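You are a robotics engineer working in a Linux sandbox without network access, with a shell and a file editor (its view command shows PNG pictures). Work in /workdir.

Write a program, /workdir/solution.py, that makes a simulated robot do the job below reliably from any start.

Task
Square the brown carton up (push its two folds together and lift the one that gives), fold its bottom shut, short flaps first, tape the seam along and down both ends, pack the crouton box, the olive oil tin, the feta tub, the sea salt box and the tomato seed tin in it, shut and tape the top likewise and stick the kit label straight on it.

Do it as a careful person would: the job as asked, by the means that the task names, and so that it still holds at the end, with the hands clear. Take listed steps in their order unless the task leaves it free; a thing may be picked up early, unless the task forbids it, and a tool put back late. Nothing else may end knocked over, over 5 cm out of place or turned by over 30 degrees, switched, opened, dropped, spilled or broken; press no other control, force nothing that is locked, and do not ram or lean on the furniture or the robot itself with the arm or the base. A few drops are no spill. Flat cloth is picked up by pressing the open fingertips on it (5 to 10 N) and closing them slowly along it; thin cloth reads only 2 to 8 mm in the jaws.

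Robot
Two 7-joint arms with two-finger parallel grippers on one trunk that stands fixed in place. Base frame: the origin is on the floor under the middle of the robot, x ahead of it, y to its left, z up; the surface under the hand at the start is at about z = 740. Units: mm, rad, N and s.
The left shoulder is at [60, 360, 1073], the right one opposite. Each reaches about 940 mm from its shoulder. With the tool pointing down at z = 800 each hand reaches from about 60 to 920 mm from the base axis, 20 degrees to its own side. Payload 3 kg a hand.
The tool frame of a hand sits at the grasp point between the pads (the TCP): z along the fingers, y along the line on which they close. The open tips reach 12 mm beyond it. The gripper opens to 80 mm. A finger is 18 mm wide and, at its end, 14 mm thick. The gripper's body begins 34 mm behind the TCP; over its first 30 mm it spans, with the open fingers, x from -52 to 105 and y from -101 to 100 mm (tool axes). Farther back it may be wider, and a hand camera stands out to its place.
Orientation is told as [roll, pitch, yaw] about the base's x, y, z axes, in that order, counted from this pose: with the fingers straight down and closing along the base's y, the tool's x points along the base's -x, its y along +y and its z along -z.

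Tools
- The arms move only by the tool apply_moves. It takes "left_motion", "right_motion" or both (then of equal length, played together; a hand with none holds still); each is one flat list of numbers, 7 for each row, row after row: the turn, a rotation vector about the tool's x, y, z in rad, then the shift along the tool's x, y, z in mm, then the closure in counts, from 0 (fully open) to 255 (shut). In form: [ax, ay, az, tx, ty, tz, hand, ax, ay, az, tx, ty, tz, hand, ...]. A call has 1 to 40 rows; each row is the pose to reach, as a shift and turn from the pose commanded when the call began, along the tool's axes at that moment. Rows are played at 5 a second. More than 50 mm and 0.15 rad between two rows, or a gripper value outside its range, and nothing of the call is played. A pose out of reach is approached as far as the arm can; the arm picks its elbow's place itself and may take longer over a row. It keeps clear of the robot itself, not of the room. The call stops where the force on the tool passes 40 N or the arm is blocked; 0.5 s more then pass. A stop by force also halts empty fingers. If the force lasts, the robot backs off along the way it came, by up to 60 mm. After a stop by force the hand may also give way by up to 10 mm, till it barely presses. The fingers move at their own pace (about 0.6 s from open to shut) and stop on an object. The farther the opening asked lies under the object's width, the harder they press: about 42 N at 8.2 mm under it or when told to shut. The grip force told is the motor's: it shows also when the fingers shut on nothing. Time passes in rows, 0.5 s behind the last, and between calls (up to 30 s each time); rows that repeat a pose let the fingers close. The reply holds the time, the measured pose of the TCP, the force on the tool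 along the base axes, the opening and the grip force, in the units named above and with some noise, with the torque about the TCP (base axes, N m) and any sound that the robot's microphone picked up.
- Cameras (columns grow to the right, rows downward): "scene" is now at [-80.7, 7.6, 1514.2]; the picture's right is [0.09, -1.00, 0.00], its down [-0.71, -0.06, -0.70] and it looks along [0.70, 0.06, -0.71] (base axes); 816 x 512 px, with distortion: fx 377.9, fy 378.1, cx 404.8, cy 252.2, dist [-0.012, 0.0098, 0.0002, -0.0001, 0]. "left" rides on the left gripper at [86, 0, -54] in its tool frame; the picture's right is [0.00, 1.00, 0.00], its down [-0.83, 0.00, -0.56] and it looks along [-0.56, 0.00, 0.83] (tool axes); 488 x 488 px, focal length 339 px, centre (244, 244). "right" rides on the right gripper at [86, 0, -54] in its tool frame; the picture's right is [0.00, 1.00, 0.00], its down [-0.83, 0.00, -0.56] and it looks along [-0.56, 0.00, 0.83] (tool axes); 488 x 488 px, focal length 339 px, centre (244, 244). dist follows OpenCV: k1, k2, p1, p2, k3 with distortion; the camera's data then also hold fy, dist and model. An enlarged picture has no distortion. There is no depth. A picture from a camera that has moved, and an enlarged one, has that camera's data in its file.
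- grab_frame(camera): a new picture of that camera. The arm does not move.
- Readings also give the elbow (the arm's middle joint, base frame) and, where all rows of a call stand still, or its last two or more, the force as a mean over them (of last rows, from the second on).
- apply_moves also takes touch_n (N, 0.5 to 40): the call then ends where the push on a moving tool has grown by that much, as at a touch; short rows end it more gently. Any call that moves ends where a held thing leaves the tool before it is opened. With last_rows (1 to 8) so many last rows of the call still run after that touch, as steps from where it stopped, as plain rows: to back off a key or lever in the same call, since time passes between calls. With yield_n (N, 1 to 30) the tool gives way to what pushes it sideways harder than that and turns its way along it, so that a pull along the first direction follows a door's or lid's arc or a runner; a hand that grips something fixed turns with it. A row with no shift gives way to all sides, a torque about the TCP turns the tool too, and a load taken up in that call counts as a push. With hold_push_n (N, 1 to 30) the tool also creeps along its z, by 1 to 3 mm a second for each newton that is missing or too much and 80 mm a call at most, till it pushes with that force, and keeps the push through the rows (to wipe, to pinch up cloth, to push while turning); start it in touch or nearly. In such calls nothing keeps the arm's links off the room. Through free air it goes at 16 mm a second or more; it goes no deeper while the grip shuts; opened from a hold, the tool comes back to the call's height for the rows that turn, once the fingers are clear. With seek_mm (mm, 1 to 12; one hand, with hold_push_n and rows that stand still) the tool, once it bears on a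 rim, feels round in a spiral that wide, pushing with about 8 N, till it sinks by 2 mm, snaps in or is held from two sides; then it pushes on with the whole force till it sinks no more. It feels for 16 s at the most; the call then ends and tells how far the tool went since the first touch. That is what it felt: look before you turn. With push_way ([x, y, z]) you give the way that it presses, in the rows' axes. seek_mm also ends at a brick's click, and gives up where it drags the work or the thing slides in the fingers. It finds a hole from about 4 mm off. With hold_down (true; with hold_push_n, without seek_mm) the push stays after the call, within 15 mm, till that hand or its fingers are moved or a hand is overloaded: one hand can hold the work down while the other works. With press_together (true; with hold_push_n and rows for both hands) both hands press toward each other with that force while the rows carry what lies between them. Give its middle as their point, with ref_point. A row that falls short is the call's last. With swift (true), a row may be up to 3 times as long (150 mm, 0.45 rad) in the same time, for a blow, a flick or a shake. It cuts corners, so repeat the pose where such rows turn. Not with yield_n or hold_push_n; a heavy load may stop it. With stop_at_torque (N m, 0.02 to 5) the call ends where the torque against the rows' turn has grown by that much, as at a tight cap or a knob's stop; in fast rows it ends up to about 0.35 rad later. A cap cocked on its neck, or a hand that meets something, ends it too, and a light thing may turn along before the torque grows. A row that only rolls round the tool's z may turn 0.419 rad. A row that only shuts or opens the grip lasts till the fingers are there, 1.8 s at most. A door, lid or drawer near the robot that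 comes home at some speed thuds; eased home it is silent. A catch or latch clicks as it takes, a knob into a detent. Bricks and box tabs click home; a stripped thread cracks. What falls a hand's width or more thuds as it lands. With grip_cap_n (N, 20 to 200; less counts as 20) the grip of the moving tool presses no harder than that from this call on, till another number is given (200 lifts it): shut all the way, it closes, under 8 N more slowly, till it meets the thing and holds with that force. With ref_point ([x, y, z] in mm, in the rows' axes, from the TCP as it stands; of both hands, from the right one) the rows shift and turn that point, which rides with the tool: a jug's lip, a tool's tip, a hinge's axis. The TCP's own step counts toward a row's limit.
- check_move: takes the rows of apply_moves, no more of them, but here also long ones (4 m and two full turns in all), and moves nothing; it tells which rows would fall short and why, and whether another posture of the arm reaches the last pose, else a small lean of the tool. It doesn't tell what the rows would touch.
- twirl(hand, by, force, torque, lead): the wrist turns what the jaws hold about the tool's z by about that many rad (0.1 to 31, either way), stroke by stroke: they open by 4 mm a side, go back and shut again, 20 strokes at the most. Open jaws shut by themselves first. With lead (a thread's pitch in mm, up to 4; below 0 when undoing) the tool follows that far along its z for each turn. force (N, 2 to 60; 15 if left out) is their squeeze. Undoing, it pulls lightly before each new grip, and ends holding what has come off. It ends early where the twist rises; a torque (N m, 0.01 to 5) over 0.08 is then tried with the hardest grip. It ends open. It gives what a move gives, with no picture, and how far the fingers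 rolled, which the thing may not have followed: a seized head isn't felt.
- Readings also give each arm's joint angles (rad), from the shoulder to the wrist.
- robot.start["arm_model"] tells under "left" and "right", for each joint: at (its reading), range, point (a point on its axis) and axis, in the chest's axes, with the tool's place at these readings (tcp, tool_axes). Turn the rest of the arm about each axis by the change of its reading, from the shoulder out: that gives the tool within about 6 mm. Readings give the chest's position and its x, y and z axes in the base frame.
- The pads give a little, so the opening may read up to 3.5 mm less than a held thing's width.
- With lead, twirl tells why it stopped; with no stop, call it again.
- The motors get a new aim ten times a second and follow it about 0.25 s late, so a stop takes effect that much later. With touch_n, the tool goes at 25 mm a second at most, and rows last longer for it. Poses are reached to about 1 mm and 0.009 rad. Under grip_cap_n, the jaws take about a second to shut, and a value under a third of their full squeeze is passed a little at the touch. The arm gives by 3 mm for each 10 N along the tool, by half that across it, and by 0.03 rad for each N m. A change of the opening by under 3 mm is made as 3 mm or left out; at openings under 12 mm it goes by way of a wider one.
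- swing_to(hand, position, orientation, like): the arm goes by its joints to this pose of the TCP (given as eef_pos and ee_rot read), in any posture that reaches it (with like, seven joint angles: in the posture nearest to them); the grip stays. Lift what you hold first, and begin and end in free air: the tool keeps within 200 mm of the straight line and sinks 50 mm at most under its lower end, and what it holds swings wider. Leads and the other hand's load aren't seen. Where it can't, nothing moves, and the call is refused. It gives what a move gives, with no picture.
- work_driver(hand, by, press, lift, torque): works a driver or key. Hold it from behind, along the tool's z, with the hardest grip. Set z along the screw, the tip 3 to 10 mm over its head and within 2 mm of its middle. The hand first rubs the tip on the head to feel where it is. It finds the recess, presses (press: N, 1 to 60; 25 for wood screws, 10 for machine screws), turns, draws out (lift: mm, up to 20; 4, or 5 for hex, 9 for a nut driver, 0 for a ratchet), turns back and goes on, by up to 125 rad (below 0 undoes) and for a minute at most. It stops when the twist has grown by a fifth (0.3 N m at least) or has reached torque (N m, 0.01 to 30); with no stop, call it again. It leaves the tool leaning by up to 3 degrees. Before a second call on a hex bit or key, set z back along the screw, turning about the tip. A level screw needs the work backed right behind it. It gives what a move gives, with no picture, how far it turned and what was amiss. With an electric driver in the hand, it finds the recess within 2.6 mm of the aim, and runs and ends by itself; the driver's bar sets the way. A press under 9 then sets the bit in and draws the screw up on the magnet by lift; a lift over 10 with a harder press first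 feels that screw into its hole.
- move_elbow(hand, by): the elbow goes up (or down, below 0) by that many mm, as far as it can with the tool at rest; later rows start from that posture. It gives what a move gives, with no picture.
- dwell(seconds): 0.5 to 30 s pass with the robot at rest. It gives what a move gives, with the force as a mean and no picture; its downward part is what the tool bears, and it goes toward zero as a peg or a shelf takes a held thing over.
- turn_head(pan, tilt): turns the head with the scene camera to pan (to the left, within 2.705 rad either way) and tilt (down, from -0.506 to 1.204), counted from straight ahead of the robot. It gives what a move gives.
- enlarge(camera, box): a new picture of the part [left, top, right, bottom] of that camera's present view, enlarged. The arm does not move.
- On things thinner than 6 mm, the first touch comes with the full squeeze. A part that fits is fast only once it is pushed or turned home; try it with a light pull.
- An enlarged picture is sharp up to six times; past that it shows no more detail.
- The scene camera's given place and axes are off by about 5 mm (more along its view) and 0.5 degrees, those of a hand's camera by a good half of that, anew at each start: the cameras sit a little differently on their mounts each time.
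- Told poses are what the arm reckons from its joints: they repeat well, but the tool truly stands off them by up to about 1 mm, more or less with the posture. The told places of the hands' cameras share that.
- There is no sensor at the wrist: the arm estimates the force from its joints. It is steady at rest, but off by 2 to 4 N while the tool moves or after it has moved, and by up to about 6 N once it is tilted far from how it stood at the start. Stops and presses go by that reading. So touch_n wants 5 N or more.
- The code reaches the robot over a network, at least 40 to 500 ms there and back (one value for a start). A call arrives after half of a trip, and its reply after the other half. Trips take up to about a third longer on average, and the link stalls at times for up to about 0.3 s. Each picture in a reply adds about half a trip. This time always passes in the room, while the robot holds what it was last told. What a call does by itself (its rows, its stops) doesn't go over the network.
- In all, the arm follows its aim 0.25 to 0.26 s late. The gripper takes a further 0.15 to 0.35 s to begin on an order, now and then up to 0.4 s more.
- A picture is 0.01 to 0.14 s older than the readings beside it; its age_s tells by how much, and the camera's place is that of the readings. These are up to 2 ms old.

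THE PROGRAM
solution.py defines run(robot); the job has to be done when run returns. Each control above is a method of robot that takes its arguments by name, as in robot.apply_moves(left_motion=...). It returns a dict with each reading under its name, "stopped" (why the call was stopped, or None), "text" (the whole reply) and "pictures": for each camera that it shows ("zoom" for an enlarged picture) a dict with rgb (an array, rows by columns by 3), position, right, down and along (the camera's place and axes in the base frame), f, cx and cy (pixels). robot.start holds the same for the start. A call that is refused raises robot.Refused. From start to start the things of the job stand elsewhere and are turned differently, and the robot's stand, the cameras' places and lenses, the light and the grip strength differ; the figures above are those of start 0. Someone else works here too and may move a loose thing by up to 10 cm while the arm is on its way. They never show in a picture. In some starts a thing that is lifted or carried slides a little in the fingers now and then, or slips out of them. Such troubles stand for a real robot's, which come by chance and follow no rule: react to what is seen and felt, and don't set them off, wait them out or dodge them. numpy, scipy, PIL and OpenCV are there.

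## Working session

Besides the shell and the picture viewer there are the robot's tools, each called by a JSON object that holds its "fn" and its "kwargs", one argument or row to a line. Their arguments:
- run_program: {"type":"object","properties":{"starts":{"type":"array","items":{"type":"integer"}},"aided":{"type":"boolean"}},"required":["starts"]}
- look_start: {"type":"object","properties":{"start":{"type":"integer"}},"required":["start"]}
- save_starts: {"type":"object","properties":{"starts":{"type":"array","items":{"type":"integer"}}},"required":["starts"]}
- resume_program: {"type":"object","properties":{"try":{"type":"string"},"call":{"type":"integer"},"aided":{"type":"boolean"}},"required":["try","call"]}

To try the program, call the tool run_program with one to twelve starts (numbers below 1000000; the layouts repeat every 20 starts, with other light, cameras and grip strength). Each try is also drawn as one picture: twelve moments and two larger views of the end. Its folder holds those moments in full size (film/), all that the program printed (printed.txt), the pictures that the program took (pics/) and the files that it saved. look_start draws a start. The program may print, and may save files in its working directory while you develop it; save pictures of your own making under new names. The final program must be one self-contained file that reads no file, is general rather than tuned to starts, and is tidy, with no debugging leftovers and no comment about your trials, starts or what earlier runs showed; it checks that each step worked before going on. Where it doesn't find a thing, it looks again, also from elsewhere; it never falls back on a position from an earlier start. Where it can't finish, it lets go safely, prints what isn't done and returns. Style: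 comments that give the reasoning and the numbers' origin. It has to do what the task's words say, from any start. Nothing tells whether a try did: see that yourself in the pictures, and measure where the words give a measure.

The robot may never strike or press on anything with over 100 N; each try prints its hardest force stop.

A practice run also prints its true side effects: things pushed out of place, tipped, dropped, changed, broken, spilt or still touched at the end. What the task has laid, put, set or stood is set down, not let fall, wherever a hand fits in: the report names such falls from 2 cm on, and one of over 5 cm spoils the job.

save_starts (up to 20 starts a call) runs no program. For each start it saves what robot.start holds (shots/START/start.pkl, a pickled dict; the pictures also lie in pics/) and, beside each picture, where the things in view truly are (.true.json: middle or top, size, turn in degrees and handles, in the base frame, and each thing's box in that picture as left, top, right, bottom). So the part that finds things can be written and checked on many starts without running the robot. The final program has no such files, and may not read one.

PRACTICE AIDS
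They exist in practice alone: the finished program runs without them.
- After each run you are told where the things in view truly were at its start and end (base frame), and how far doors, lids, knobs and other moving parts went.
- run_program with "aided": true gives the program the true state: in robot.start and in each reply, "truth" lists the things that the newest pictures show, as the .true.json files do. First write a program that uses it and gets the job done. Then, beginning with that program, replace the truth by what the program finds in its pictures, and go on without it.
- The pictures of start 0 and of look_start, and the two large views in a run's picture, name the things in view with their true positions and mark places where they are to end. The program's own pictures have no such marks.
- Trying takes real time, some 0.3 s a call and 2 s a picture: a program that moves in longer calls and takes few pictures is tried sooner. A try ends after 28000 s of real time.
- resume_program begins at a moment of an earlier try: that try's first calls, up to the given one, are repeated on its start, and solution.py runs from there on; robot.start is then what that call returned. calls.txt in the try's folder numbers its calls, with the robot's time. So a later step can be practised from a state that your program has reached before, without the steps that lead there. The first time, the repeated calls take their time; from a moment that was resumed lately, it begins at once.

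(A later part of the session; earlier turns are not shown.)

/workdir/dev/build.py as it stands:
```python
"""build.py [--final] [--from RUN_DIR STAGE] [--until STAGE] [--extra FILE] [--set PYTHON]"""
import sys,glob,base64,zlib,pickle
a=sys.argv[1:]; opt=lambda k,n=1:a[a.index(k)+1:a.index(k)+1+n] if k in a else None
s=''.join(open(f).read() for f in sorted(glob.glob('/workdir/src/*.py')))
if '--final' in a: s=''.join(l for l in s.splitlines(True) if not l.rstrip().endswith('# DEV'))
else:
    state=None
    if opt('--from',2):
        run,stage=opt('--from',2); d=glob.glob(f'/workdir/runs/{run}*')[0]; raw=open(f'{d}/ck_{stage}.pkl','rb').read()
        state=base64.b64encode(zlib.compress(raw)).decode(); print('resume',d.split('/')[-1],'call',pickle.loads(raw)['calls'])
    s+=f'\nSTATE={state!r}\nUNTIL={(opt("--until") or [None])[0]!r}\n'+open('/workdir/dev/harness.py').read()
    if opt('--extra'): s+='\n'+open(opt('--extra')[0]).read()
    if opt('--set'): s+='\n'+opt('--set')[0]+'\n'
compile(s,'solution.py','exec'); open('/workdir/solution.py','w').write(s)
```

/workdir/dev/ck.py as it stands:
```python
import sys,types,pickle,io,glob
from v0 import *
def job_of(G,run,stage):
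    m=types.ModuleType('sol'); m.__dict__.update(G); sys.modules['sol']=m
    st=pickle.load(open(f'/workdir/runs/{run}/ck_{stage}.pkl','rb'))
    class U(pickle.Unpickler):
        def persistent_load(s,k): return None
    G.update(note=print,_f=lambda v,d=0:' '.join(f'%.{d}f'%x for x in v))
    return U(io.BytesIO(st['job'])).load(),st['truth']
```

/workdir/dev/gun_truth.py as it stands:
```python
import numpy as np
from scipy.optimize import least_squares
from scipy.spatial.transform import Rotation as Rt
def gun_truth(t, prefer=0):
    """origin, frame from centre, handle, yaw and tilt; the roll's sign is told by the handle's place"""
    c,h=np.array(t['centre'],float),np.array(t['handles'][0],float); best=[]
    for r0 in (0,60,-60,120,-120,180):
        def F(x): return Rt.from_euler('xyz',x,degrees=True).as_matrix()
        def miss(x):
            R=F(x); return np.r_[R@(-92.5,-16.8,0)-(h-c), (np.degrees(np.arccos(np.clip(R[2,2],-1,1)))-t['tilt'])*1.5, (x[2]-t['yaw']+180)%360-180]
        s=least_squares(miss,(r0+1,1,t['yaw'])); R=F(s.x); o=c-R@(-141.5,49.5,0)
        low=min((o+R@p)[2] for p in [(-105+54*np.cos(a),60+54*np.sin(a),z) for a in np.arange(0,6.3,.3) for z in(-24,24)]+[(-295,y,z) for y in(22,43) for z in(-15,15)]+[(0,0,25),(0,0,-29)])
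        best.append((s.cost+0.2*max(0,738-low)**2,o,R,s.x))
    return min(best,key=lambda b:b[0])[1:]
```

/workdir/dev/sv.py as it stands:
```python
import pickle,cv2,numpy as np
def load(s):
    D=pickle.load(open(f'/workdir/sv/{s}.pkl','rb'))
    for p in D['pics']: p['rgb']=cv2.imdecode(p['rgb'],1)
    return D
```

View /workdir/runs/104_start111/film.png

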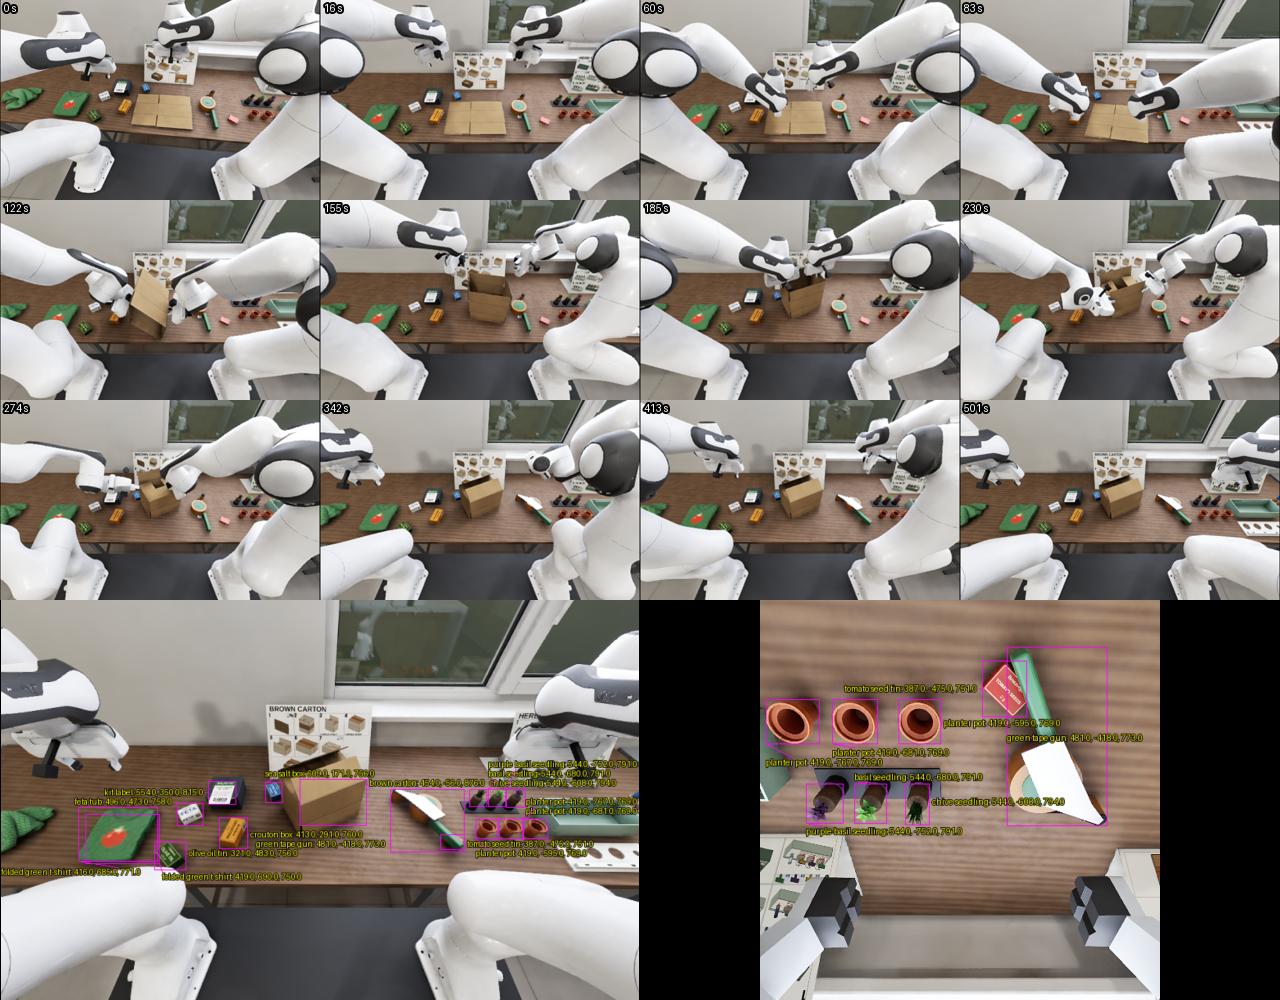

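View /workdir/runs/104_start112/film.png

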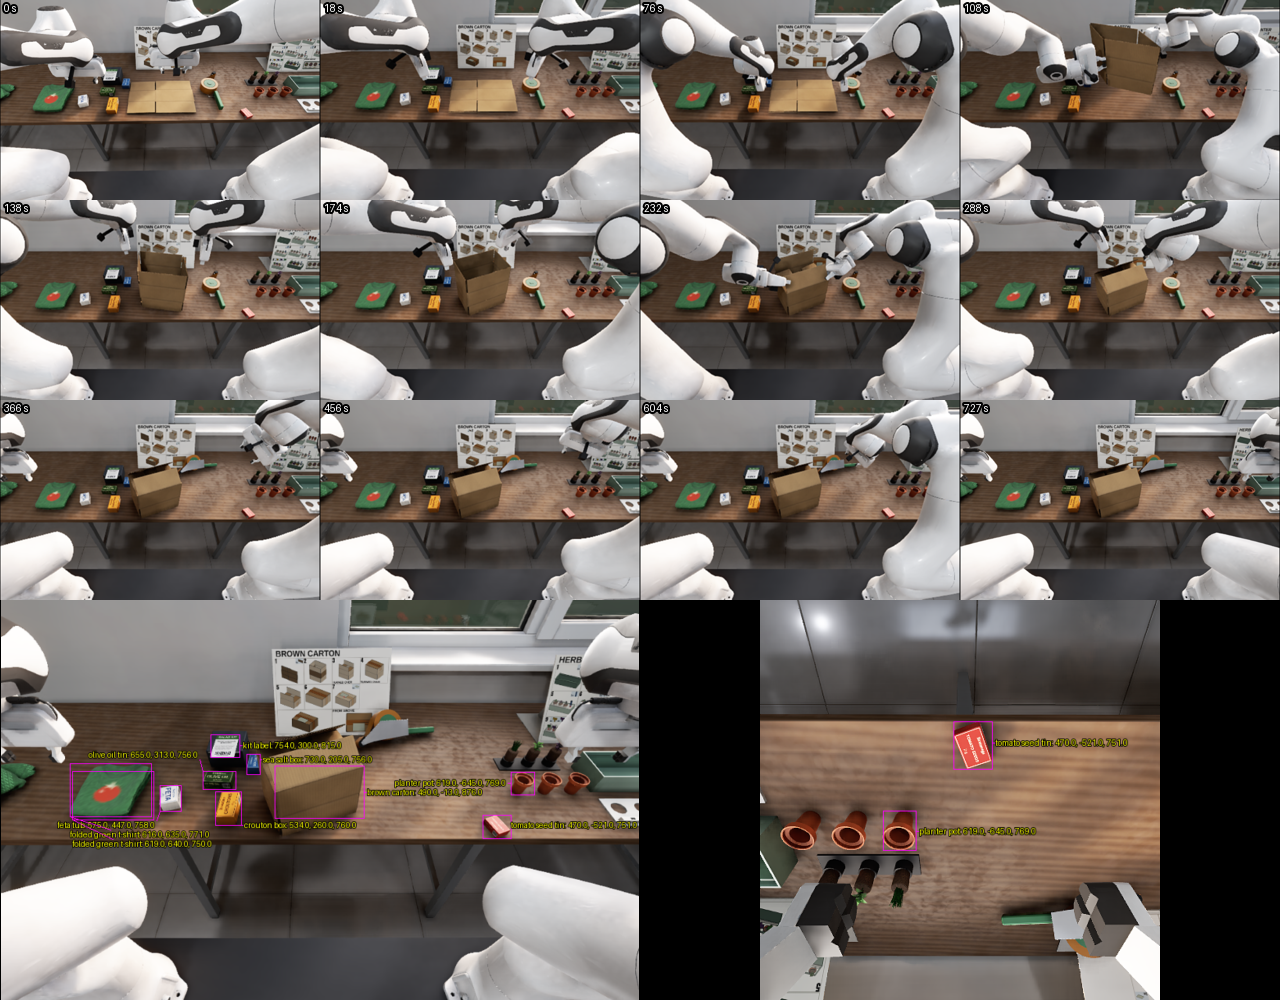

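```bash
cd /workdir && ./py dev/build.py --until turn_upright
```

```text
(no output)
```

{"fn": "run_program", "kwargs": {
  "starts": [111,112],
  "aided": true
}}

```text
start 111: the program ran to its end; ended at 461 s after 260 calls; force stops 0; side effects: none; picture: runs/105_start111/film.png
truly, at the start (base frame, mm): brown carton middle [419.0, 105.0, 742.0], turned -90.0 degrees; crouton box middle [413.0, 291.0, 760.0], turned 168.0 degrees; brown carton inside top [374.0, 105.0, 828.0], turned -90.0 degrees; olive oil tin middle [321.0, 483.0, 756.0], turned -131.0 degrees; feta tub middle [496.0, 473.0, 758.0], turned -54.0 degrees; sea salt box middle [609.0, 171.0, 756.0], turned 27.0 degrees; tomato seed tin middle [381.0, -463.0, 751.0], turned 57.0 degrees; kit label middle [554.0, 350.0, 815.0], turned -90.0 degrees; brown carton back top flap middle [513.0, -65.0, 752.0], turned to 0.0 degrees (shut 90.0, open 0.0); leaflet middle [793.0, -10.0, 873.0], turned -90.0 degrees; brown carton front top flap middle [513.0, 105.0, 742.0], turned to 0.0 degrees (shut 90.0, open 0.0); brown carton back wall middle [419.0, -65.0, 752.0], turned to 178.0 degrees (shut 90.0, open 0.0); brown carton left top flap middle [509.0, 140.0, 749.0], turned to 0.0 degrees (shut 90.0, open 0.0); label feeder middle [580.0, 350.0, 777.0], turned -90.0 degrees; brown carton left wall middle [419.0, 140.0, 749.0], turned to 2.0 degrees (shut 90.0, open 0.0); brown carton left bottom flap middle [329.0, 140.0, 749.0], turned to 0.0 degrees (shut 90.0, open 0.0)
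truly, at the end (base frame, mm): brown carton middle [453.0, -55.0, 876.0], turned -62.0 degrees; crouton box middle [413.0, 291.0, 760.0], turned 168.0 degrees; brown carton inside top [530.0, -15.0, 921.0], turned -62.0 degrees; olive oil tin middle [321.0, 483.0, 756.0], turned -131.0 degrees; feta tub middle [496.0, 473.0, 758.0], turned -54.0 degrees; sea salt box middle [609.0, 171.0, 756.0], turned 27.0 degrees; tomato seed tin middle [381.0, -463.0, 751.0], turned 57.0 degrees; kit label middle [554.0, 350.0, 815.0], turned -90.0 degrees; brown carton right bottom flap middle [567.0, -85.0, 923.0], turned to 90.0 degrees (shut 90.0, open 0.0); brown carton left bottom flap middle [494.0, 54.0, 923.0], turned to 90.0 degrees (shut 90.0, open 0.0); brown carton right wall middle [587.0, -123.0, 876.0], turned to 89.9 degrees (shut 90.0, open 0.0); brown carton left wall middle [474.0, 93.0, 876.0], turned to 89.9 degrees (shut 90.0, open 0.0); brown carton back bottom flap middle [569.0, 5.0, 927.0], turned to 90.3 degrees (shut 90.0, open 0.0); brown carton front bottom flap middle [491.0, -35.0, 927.0], turned to 90.2 degrees (shut 90.0, open 0.0); brown carton back wall middle [607.0, 25.0, 876.0], turned to 90.1 degrees (shut 90.0, open 0.0); brown carton right top flap middle [587.0, -123.0, 787.0], turned to -0.0 degrees (shut 90.0, open 0.0)
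truly, parts that move: brown carton back top flap turns from 90 (shut) to 0 (open) degrees: 0 at the start, 0 to 2.5 on the way, 1.4 at the end; brown carton front top flap turns from 90 (shut) to 0 (open) degrees: 0 at the start, -1.4 to 1.6 on the way, -0.2 at the end; brown carton back wall turns from 90 (shut) to 0 (open) degrees: 178 at the start, 45 to 178 on the way, 90.1 at the end; brown carton left top flap turns from 90 (shut) to 0 (open) degrees: 0 at the start, 0 to 0 on the way, 0 at the end; brown carton left wall turns from 90 (shut) to 0 (open) degrees: 2 at the start, 2 to 135 on the way, 89.9 at the end; brown carton left bottom flap turns from 90 (shut) to 0 (open) degrees: 0 at the start, 0 to 101.9 on the way, 90 at the end; brown carton front bottom flap turns from 90 (shut) to 0 (open) degrees: 0 at the start, -0.2 to 90.3 on the way, 90.2 at the end; brown carton right wall turns from 90 (shut) to 0 (open) degrees: 2 at the start, 2 to 135 on the way, 89.9 at the end
calls 254 refused 6 t 460.6 wall 483

start 112: the program ran to its end; ended at 778 s after 364 calls; force stops 0; side effects: none; picture: runs/105_start112/film.png
truly, at the start (base frame, mm): brown carton middle [619.0, 55.0, 742.0], turned -90.0 degrees; crouton box middle [534.0, 260.0, 760.0], turned 0.0 degrees; brown carton inside top [574.0, 55.0, 828.0], turned -90.0 degrees; olive oil tin middle [655.0, 313.0, 756.0], turned -93.0 degrees; feta tub middle [575.0, 447.0, 758.0], turned -165.0 degrees; sea salt box middle [730.0, 203.0, 756.0], turned -1.0 degrees; tomato seed tin middle [470.0, -521.0, 751.0], turned 21.0 degrees; kit label middle [754.0, 300.0, 815.0], turned -90.0 degrees; brown carton back bottom flap middle [525.0, -115.0, 752.0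], turned to 0.0 degrees (shut 90.0, open 0.0); brown carton right bottom flap middle [529.0, -150.0, 745.0], turned to -0.0 degrees (shut 90.0, open 0.0); brown carton back wall middle [619.0, -115.0, 752.0], turned to 178.0 degrees (shut 90.0, open 0.0); brown carton front bottom flap middle [525.0, 55.0, 742.0], turned to 0.0 degrees (shut 90.0, open 0.0); brown carton left bottom flap middle [529.0, 90.0, 749.0], turned to 0.0 degrees (shut 90.0, open 0.0); brown carton left wall middle [619.0, 90.0, 749.0], turned to 2.0 degrees (shut 90.0, open 0.0); brown carton back top flap middle [713.0, -115.0, 752.0], turned to 0.0 degrees (shut 90.0, open 0.0); brown carton front top flap middle [713.0, 55.0, 742.0], turned to 0.0 degrees (shut 90.0, open 0.0)
truly, at the end (base frame, mm): brown carton middle [512.0, -57.0, 876.0], turned -63.0 degrees; crouton box middle [534.0, 260.0, 760.0], turned 0.0 degrees; brown carton inside top [589.0, -18.0, 921.0], turned -63.0 degrees; olive oil tin middle [655.0, 313.0, 756.0], turned -93.0 degrees; feta tub middle [575.0, 447.0, 758.0], turned -165.0 degrees; sea salt box middle [730.0, 205.0, 756.0], turned 0.0 degrees; tomato seed tin middle [456.0, -528.0, 751.0], turned 25.0 degrees; kit label middle [754.0, 300.0, 815.0], turned -90.0 degrees; brown carton right bottom flap middle [625.0, -87.0, 923.0], turned to 90.0 degrees (shut 90.0, open 0.0); brown carton left bottom flap middle [553.0, 52.0, 923.0], turned to 90.0 degrees (shut 90.0, open 0.0); brown carton right wall middle [645.0, -126.0, 876.0], turned to 89.9 degrees (shut 90.0, open 0.0); brown carton left wall middle [533.0, 91.0, 876.0], turned to 89.9 degrees (shut 90.0, open 0.0); brown carton back bottom flap middle [628.0, 2.0, 927.0], turned to 90.3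 degrees (shut 90.0, open 0.0); brown carton front bottom flap middle [550.0, -37.0, 927.0], turned to 90.2 degrees (shut 90.0, open 0.0); brown carton back wall middle [666.0, 22.0, 876.0], turned to 90.1 degrees (shut 90.0, open 0.0); brown carton right top flap middle [645.0, -126.0, 787.0], turned to -0.0 degrees (shut 90.0, open 0.0)
truly, parts that move: brown carton back bottom flap turns from 90 (shut) to 0 (open) degrees: 0 at the start, 0 to 90.3 on the way, 90.3 at the end; brown carton right bottom flap turns from 90 (shut) to 0 (open) degrees: -0 at the start, -0.3 to 99.9 on the way, 90 at the end; brown carton back wall turns from 90 (shut) to 0 (open) degrees: 178 at the start, 45 to 178 on the way, 90.1 at the end; brown carton front bottom flap turns from 90 (shut) to 0 (open) degrees: 0 at the start, -0.1 to 90.3 on the way, 90.2 at the end; brown carton left bottom flap turns from 90 (shut) to 0 (open) degrees: 0 at the start, -0.1 to 100 on the way, 90 at the end; brown carton left wall turns from 90 (shut) to 0 (open) degrees: 2 at the start, 2 to 135 on the way, 89.9 at the end; brown carton back top flap turns from 90 (shut) to 0 (open) degrees: 0 at the start, 0 to 2.9 on the way, 1 at the end; brown carton front top flap turns from 90 (shut) to 0 (open) degrees: 0 at the start, -0.8 to 0.4 on the way, 0.3 at the end
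calls 364 refused 0 t 775.4 wall 772
```

```bash
cd /workdir && for s in 111 112; do echo == $s; awk '/##### tape_bottom/{f=1} f{print}' runs/105_start$s/log.txt | grep -v "^[0-9]* \(view\|hand\|scene\)<" | sed 's/<attempt//g; s/<lay_tape<tape//; s/ l:[-0-9 ]*F [-0-9 ]*o[0-9]*//' | cut -c1-210 | head -24; done; grep "^# " runs/105_start112/log.txt | awk '/AGAIN/{f=1} f' | cut -c1-200 | head -24
```

```text
== 111
##### tape_bottom
# gun 448 -307 769 0 0 2 true [448.0, -306.0, 769.0] 2.0 0
154 swing<travel<go<grasp_gun<take_gun t285.4 r:557 -407 1026 F -1 1 -1 o80
refused swing_to it found no way there; nothing moved
155 swing<travel<go<grasp_gun<take_gun t287.1 r:488 -405 959 F -1 -1 1 o80
refused swing_to it found no way there; nothing moved
156 swing<travel<go<grasp_gun<take_gun t288.4 r:442 -374 924 F 0 0 0 o80
refused swing_to it found no way there; nothing moved
refused swing_to it found no way there; nothing moved
157 move<ease<swing<travel<go<grasp_gun<take_gun t290.5 r:415 -352 910 F -1 -1 0 o80
refused swing_to it found no way there; nothing moved
158 move<ease<swing<travel<go<grasp_gun<take_gun t292.3 r:384 -326 897 F -1 -0 0 o80
159 move<travel<go<grasp_gun<take_gun t293.4 r:386 -326 897 F -2 -0 0 o46
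161 move<grasp_gun<take_gun t296.3 r:402 -326 801 F -2 0 0 o46
162 move<grasp_gun<take_gun t298.4 r:415 -326 774 F -2 1 0 o46
163 move<jaws<grasp_gun<take_gun t300.3 r:415 -326 774 F -4 -0 2 o22
164 move<nudge<grasp_gun<take_gun t301.8 r:415 -325 804 F -2 -0 -5 o22 [tape INr 28 -17 19 -57 0 -21 y2 t0]
165 move<nudge<grasp_gun<take_gun t303.9 r:413 -326 885 F -1 -1 -6 o22
166 swing<travel<go<come_to_carton t308.9 r:555 -317 945 F -4 0 -4 o22
167 swing<travel<go<come_to_carton t311.8 r:661 -301 972 F -2 -1 -6 o22
168 swing<travel<go<come_to_carton t313.9 r:747 -304 1013 F -3 -0 -6 o22
169 swing<travel<go<come_to_carton t316.0 r:800 -381 1163 F -3 -2 -6 o22
170 swing<travel<go<come_to_carton t318.6 r:630 -215 1183 F -1 -0 -6 o22
171 move<travel<go<come_to_carton t319.7 r:630 -214 1182 F -2 1 -4 o22
== 112
##### tape_bottom
# gun 648 -356 769 0 0 2 true [648.0, -356.0, 769.0] 2.0 0
136 swing<travel<go<grasp_gun<take_gun t302.3 r:679 -354 973 F 2 2 0 o80
137 swing<travel<go<grasp_gun<take_gun t304.4 r:584 -375 898 F 1 -0 1 o80
138 move<travel<go<grasp_gun<take_gun t306.3 r:585 -375 897 F 1 1 0 o46
140 move<grasp_gun<take_gun t309.5 r:602 -375 801 F 1 0 -0 o46
141 move<grasp_gun<take_gun t311.9 r:614 -375 774 F 0 -0 2 o46
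142 move<jaws<grasp_gun<take_gun t314.3 r:614 -375 775 F 2 -2 5 o22
143 move<nudge<grasp_gun<take_gun t316.8 r:613 -375 804 F 2 -0 -4 o22 [tape INr 29 -17 20 -56 0 -20 y2 t0]
144 move<nudge<grasp_gun<take_gun t318.9 r:615 -374 884 F 3 1 -4 o22
145 swing<travel<go<come_to_carton t321.6 r:638 -312 910 F 1 -1 -4 o22
146 swing<travel<go<come_to_carton t324.0 r:660 -260 965 F 4 -1 -4 o22
147 swing<travel<go<come_to_carton t327.0 r:676 -229 1049 F 3 -2 -5 o22
148 swing<travel<go<come_to_carton t329.3 r:682 -222 1158 F 3 -3 -3 o22
149 swing<travel<go<come_to_carton t330.9 r:687 -217 1182 F 2 -2 -5 o22
150 move<travel<go<come_to_carton t332.2 r:687 -218 1182 F 2 -2 -4 o22
151 swing<travel<go<come_to_carton t334.5 r:687 -218 1182 F 2 -2 -5 o22
152 swing<travel<go<come_to_carton t336.6 r:687 -217 1182 F 3 -3 -5 o22
153 swing<travel<go<come_to_carton t338.7 r:687 -217 1182 F 4 -2 -4 o22
154 move<travel<go<come_to_carton t340.5 r:687 -217 1182 F 4 -2 -4 o22
# carton 591 -16 26.8 -0.2 49 48 88 89 False q0.55 TRUE C 512 -56 876 y-63 t90 bbf=47 btf=3 bw=90 fbf=51 lbf=87 lw=90 rbf=87 rw=90
# gun grip -0.1 -1.1 -0.4 q0.59
# gun off 0.6 0.1 -1.7 | handle -0.8 -0.2 -2.2 True
158 move t345.0 r:687 -217 1182 F 2 -3 -5 o22
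# AGAIN put_gun_back (right hand): the held thing left the tool ['put_gun_back:2440', 'go:1835', 'travel:538', '<genexpr>:538', 'swing:517']
# gun 834 -322 766 180 -2 -102 true [830.0, -321.0, 767.0] -105.0 176
# carry gun right 2 []
# carry gun left 2 []
# drag gun 816 -355 809 -110 0 0
# refit gun q0.58
# gun 732 -315 767 179 -2 -101 true [732.0, -316.0, 767.0] -102.0 176
# carry gun right 2 [(12, '560 -377 42', set()), (15, '530 -377 42', set()), (15, '560 -347 42', set()), (12, '560 -377 42', set())]
# refit gun q0.51
# gun 578 -391 791 -90 -20 59 true [579.0, -392.0, 789.0] 60.0 90
# carry gun right 3 [(0, '560 -377 2', set()), (0, '560 -377 2', set()), (0, '560 -377 2', set()), (0, '560 -377 2', set())]
# refit gun q0.66
# gun 624 -370 769 -1 0 30 true [622.0, -369.0, 769.0] 31.0 0
# carton 589 -19 27.3 -0.1 90 90 90 90 True q0.54 TRUE C 512 -57 876 y-63 t90 bbf=90 btf=1 bw=90 fbf=90 lbf=90 lw=90 rbf=90 rw=90
# taped 1.00 1.00 1.00 0.71 0.55 0.64
```

```bash
cd /workdir && cat x/drop_gun.py dev/fallen_test.py dev/v0.py; grep "^# " runs/105_start111/log.txt | awk '/AGAIN/{f=1} f' | cut -c1-150 | head -12; for s in 111 112; do ls runs/104_start$s/pics/*.png | xargs -n1 basename | sort -n | tail -n +38 | sed 's/.png//; s/_left/l/; s/_right/r/; s/_zoom/z/' | tr '\n' ' '; echo; done
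```

```text
def tape(job):
    """drop the gun on purpose from the way to the carton, then recover"""
    arms = job.arms
    for k, (dx, dy, z, roll, pitch, yaw) in enumerate(DROPS):
        if 'right' not in job.held: job.attempt(take_gun)
        o, F = job.gun_home
        fr = rz(yaw) @ F @ ry(pitch) @ rx(roll); mid = o + F @ (-130, 45, 0) + (dx, dy, z)
        step = placed(job.grip['right'], mid - fr @ (-130, 45, 0), fr)
        try: job.go(right=[step])
        except Stopped as why: note('no drop', why); job.withdraw(str(why)); continue
        job.let_go('right', 80); arms.ease(25, right=[back(arms.aim['right'], 50)]); job.withdraw('')
        note('#### drop', k)
        job.attempt(put_gun_back)
        job.stand_by('right'); job.eyes.scene(near(mid, 200)); t = _P.truth['green tape gun']
        note('#### home', _f(np.array(t['centre']) - o - F @ (-141.5, 49.5, 0)), t['yaw'], t['tilt'])
from v0 import *
from ck import job_of
from gun_truth import gun_truth
G=src(); globals().update(G)
def err(g,t): return '%3.0f/%3.0f(%d,%d)'%(norm(g[0]+g[1]@(-141.5,49.5,0)-t['centre']),norm(g[0]+g[1]@(-234,32.7,0)-t['handles'][0]),*Rotation.from_matrix(g[1]).as_euler('xyz',degrees=True)[:2])
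def test(run,V,others,tag=''):
    T=V[-1].info['truth']['green tape gun']; DEBUG[:]=[0]; t=time.time()
    g=find_fallen_gun(V,WHOLE_TABLE,others); F=sorted(DEBUG[-1],key=lambda f:-f[1]); DEBUG.clear()
    print(run,tag,len(V),'%.0fs'%(time.time()-t),' '.join('%.2f:%s'%(q,err(g,T)) for g,q in F[:4]),flush=True)
    return F[0][0]
for run,c,d,st in (('090_start53',349,999,'tape_bottom'),('090_start53',184,189,'tape_bottom'),('089_start53',181,999,'tape_bottom'),('084_start53',193,999,'tape_bottom'),('077_start15',189,999,'tape_bottom')):
    V=run_views(G,run,lambda p:c<p["call"]<=d); job,_=job_of(G,run,st); o=job.blocks('tape gun')
    for n in sorted({5,9,len(V)}):
        if n<=len(V): g=test(run,V[:n],o)
    if d==189:
        W=run_views(G,run,lambda p:p['call']==193); g,q=fit_gun(g,W,o); print('refit %.2f'%q,err(g,W[0].info['truth']['green tape gun']))
run='092_start53'; job,_=job_of(G,run,'tape_bottom'); o=job.blocks('tape gun')
for a,b in ((222,226),(238,242),(254,258),(254,270),(254,299)):
    g=test(run,run_views(G,run,lambda p:a<p["call"]<=b),o)
    for c in (230,246):
        W=run_views(G,run,lambda p:p['call'] in (c,c+1)); 
        for w in (W[:1],W): g2,q=fit_gun(g,w,o); print('   refit %.2f'%q,err(g2,W[0].info['truth']['green tape gun']),end='')
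    print()
import sys,time,pickle,glob,numpy as np,cv2
sys.path.insert(0,'/workdir/dev')
from sv import load
def src(*names):
    G={'__name__':'sol'}
    for n in names or ['']:
        for f in sorted(glob.glob(f'/workdir/src/{n}*.py')): exec(compile(open(f).read(),f,'exec'),G)
    return G
TR=pickle.load(open('/workdir/sv/truths.pkl','rb'))
def unpack(G,p):
    p=dict(p); p['rgb']=cv2.imdecode(p['rgb'],1)[...,::-1]; v=G['View'](p,p['tag']); v.screen=cv2.imdecode(p["screen"],0); v.info=p; return v
def views(G,s,cal=True):
    P=load(s)['pics'][1:]; E=pickle.load(open('/workdir/sv/cal.pkl','rb'))[s]
    V=[G['View'](p,p['tag'] if p['tag'] in ('left','right') else 'scene') for p in P]
    for v in V:
        v.mount(E[v.camera])
        if v.camera!='scene': v.screen[335:,:125]=1; v.screen[335:,363:]=1
    t=G['tints'](V); G['TINT']=t
    return [v.tint(t[v.camera]) for v in V]
def flat_truth(T):
    t=T['brown carton']; a=np.radians(t['yaw']); return np.array(t['centre'][:2])+85*np.array([np.cos(a),np.sin(a)]),t['yaw']+90
def run_views(G,run,sel=lambda p:True):
    d=sorted(glob.glob(f'/workdir/runs/{run}*'))[0]; D=pickle.load(open(d+'/views.pkl','rb'))
    if 'views' not in D:
        D['views']=[]; f=open(d+'/views.pk','rb')
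        while f.peek(1): D['views'].append(pickle.load(f))
    return [unpack(G,p).mount(D['mounts'][p['tag']]).tint(D['tints'][p['tag']]) for p in D["views"] if sel(p)]
def carton_of(G,v):
    k=v.info['carton']; return G['Carton'](k['xy'],k['yaw'],k['bottom_up'],k['skew'],k['flaps'],k.get('taped',False))
def show(G,v,c=None,h=300,E=None,P=()):
    im=masked(v)
    if E is None: E,P=(c or carton_of(G,v)).outline()
    for e in E:
        p=np.linspace(e[0],e[1],12); p=p[v.shows(p,P)]
        for u in v.project(p): cv2.circle(im,(int(u[0]*8-4),int(u[1]*8-4)),10,(255,255,0),-1,cv2.LINE_AA,3)
    return fitw(im,h)
def crop(v,P,edges=None,r=60,out=190,col=(255,255,0),more=None):
    uv=v.project(P); k=r*v.f/np.linalg.norm(P-v.eye); z=out/(2*k)
    M=np.array([[z,0,out/2-z*(uv[0]-.5)-.5],[0,z,out/2-z*(uv[1]-.5)-.5]]); im=cv2.warpAffine(masked(v),M,(out,out),flags=cv2.INTER_CUBIC)
    for E,c in ((edges,col),(more,(255,0,255))):
        if E is not None:
            for e in E:
                p=e[0]+(e[1]-e[0])*np.linspace(0,1,max(2,int(np.linalg.norm(e[1]-e[0])*out/r/16)))[:,None]
                for u in (v.project(p)-uv)*z+out/2-.5: cv2.circle(im,(int(round(u[0]*8)),int(round(u[1]*8))),6,c,-1,cv2.LINE_AA,3)
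    return im
def masked(v):
    im=v.rgb[...,::-1].copy(); m=v.screen.astype(np.uint8); im[cv2.dilate(m,np.ones((3,3)))>m]=(0,0,255); return im
def sheet(rows,f='/tmp/a.png'):
    w=max(sum(t.shape[1] for t in r) for r in rows)
    cv2.imwrite(f,np.vstack([np.pad(np.hstack(r),((0,0),(0,w-np.hstack(r).shape[1]),(0,0))) for r in rows]))
def fitw(im,h): return cv2.resize(im,(im.shape[1]*h//im.shape[0],h),interpolation=cv2.INTER_AREA)
199r 219z 220z 221z 222l 223r 227r 228z 234z 235z 236z 237l 238r 244l 245r 250l 251r 259l 260r 268l 269r 277l 278r 
195l 196r 201r 202z 210z 211z 213z 214l 215r 219r 220z 228z 229z 230z 231l 232r 237r 238z 245z 246z 247z 248l 249r 254r 255z 262z 263z 264z 265l 266r 271r 272z 279z 280z 281z 282l 283r 288r 289z 296z 297z 298z 299l 300r 305r 306z 313z 314z 315z 316l 317r 322r 323z 330z 331z 332z 333l 334r 339r 340z 347z 348z 349z 350l 351r 356r 357z 364z 365z 366z 367l 368r 372r 373z 381z 382z 383z 384l 385r 389r 390z 398z 399z 400z 401l 402r 
```

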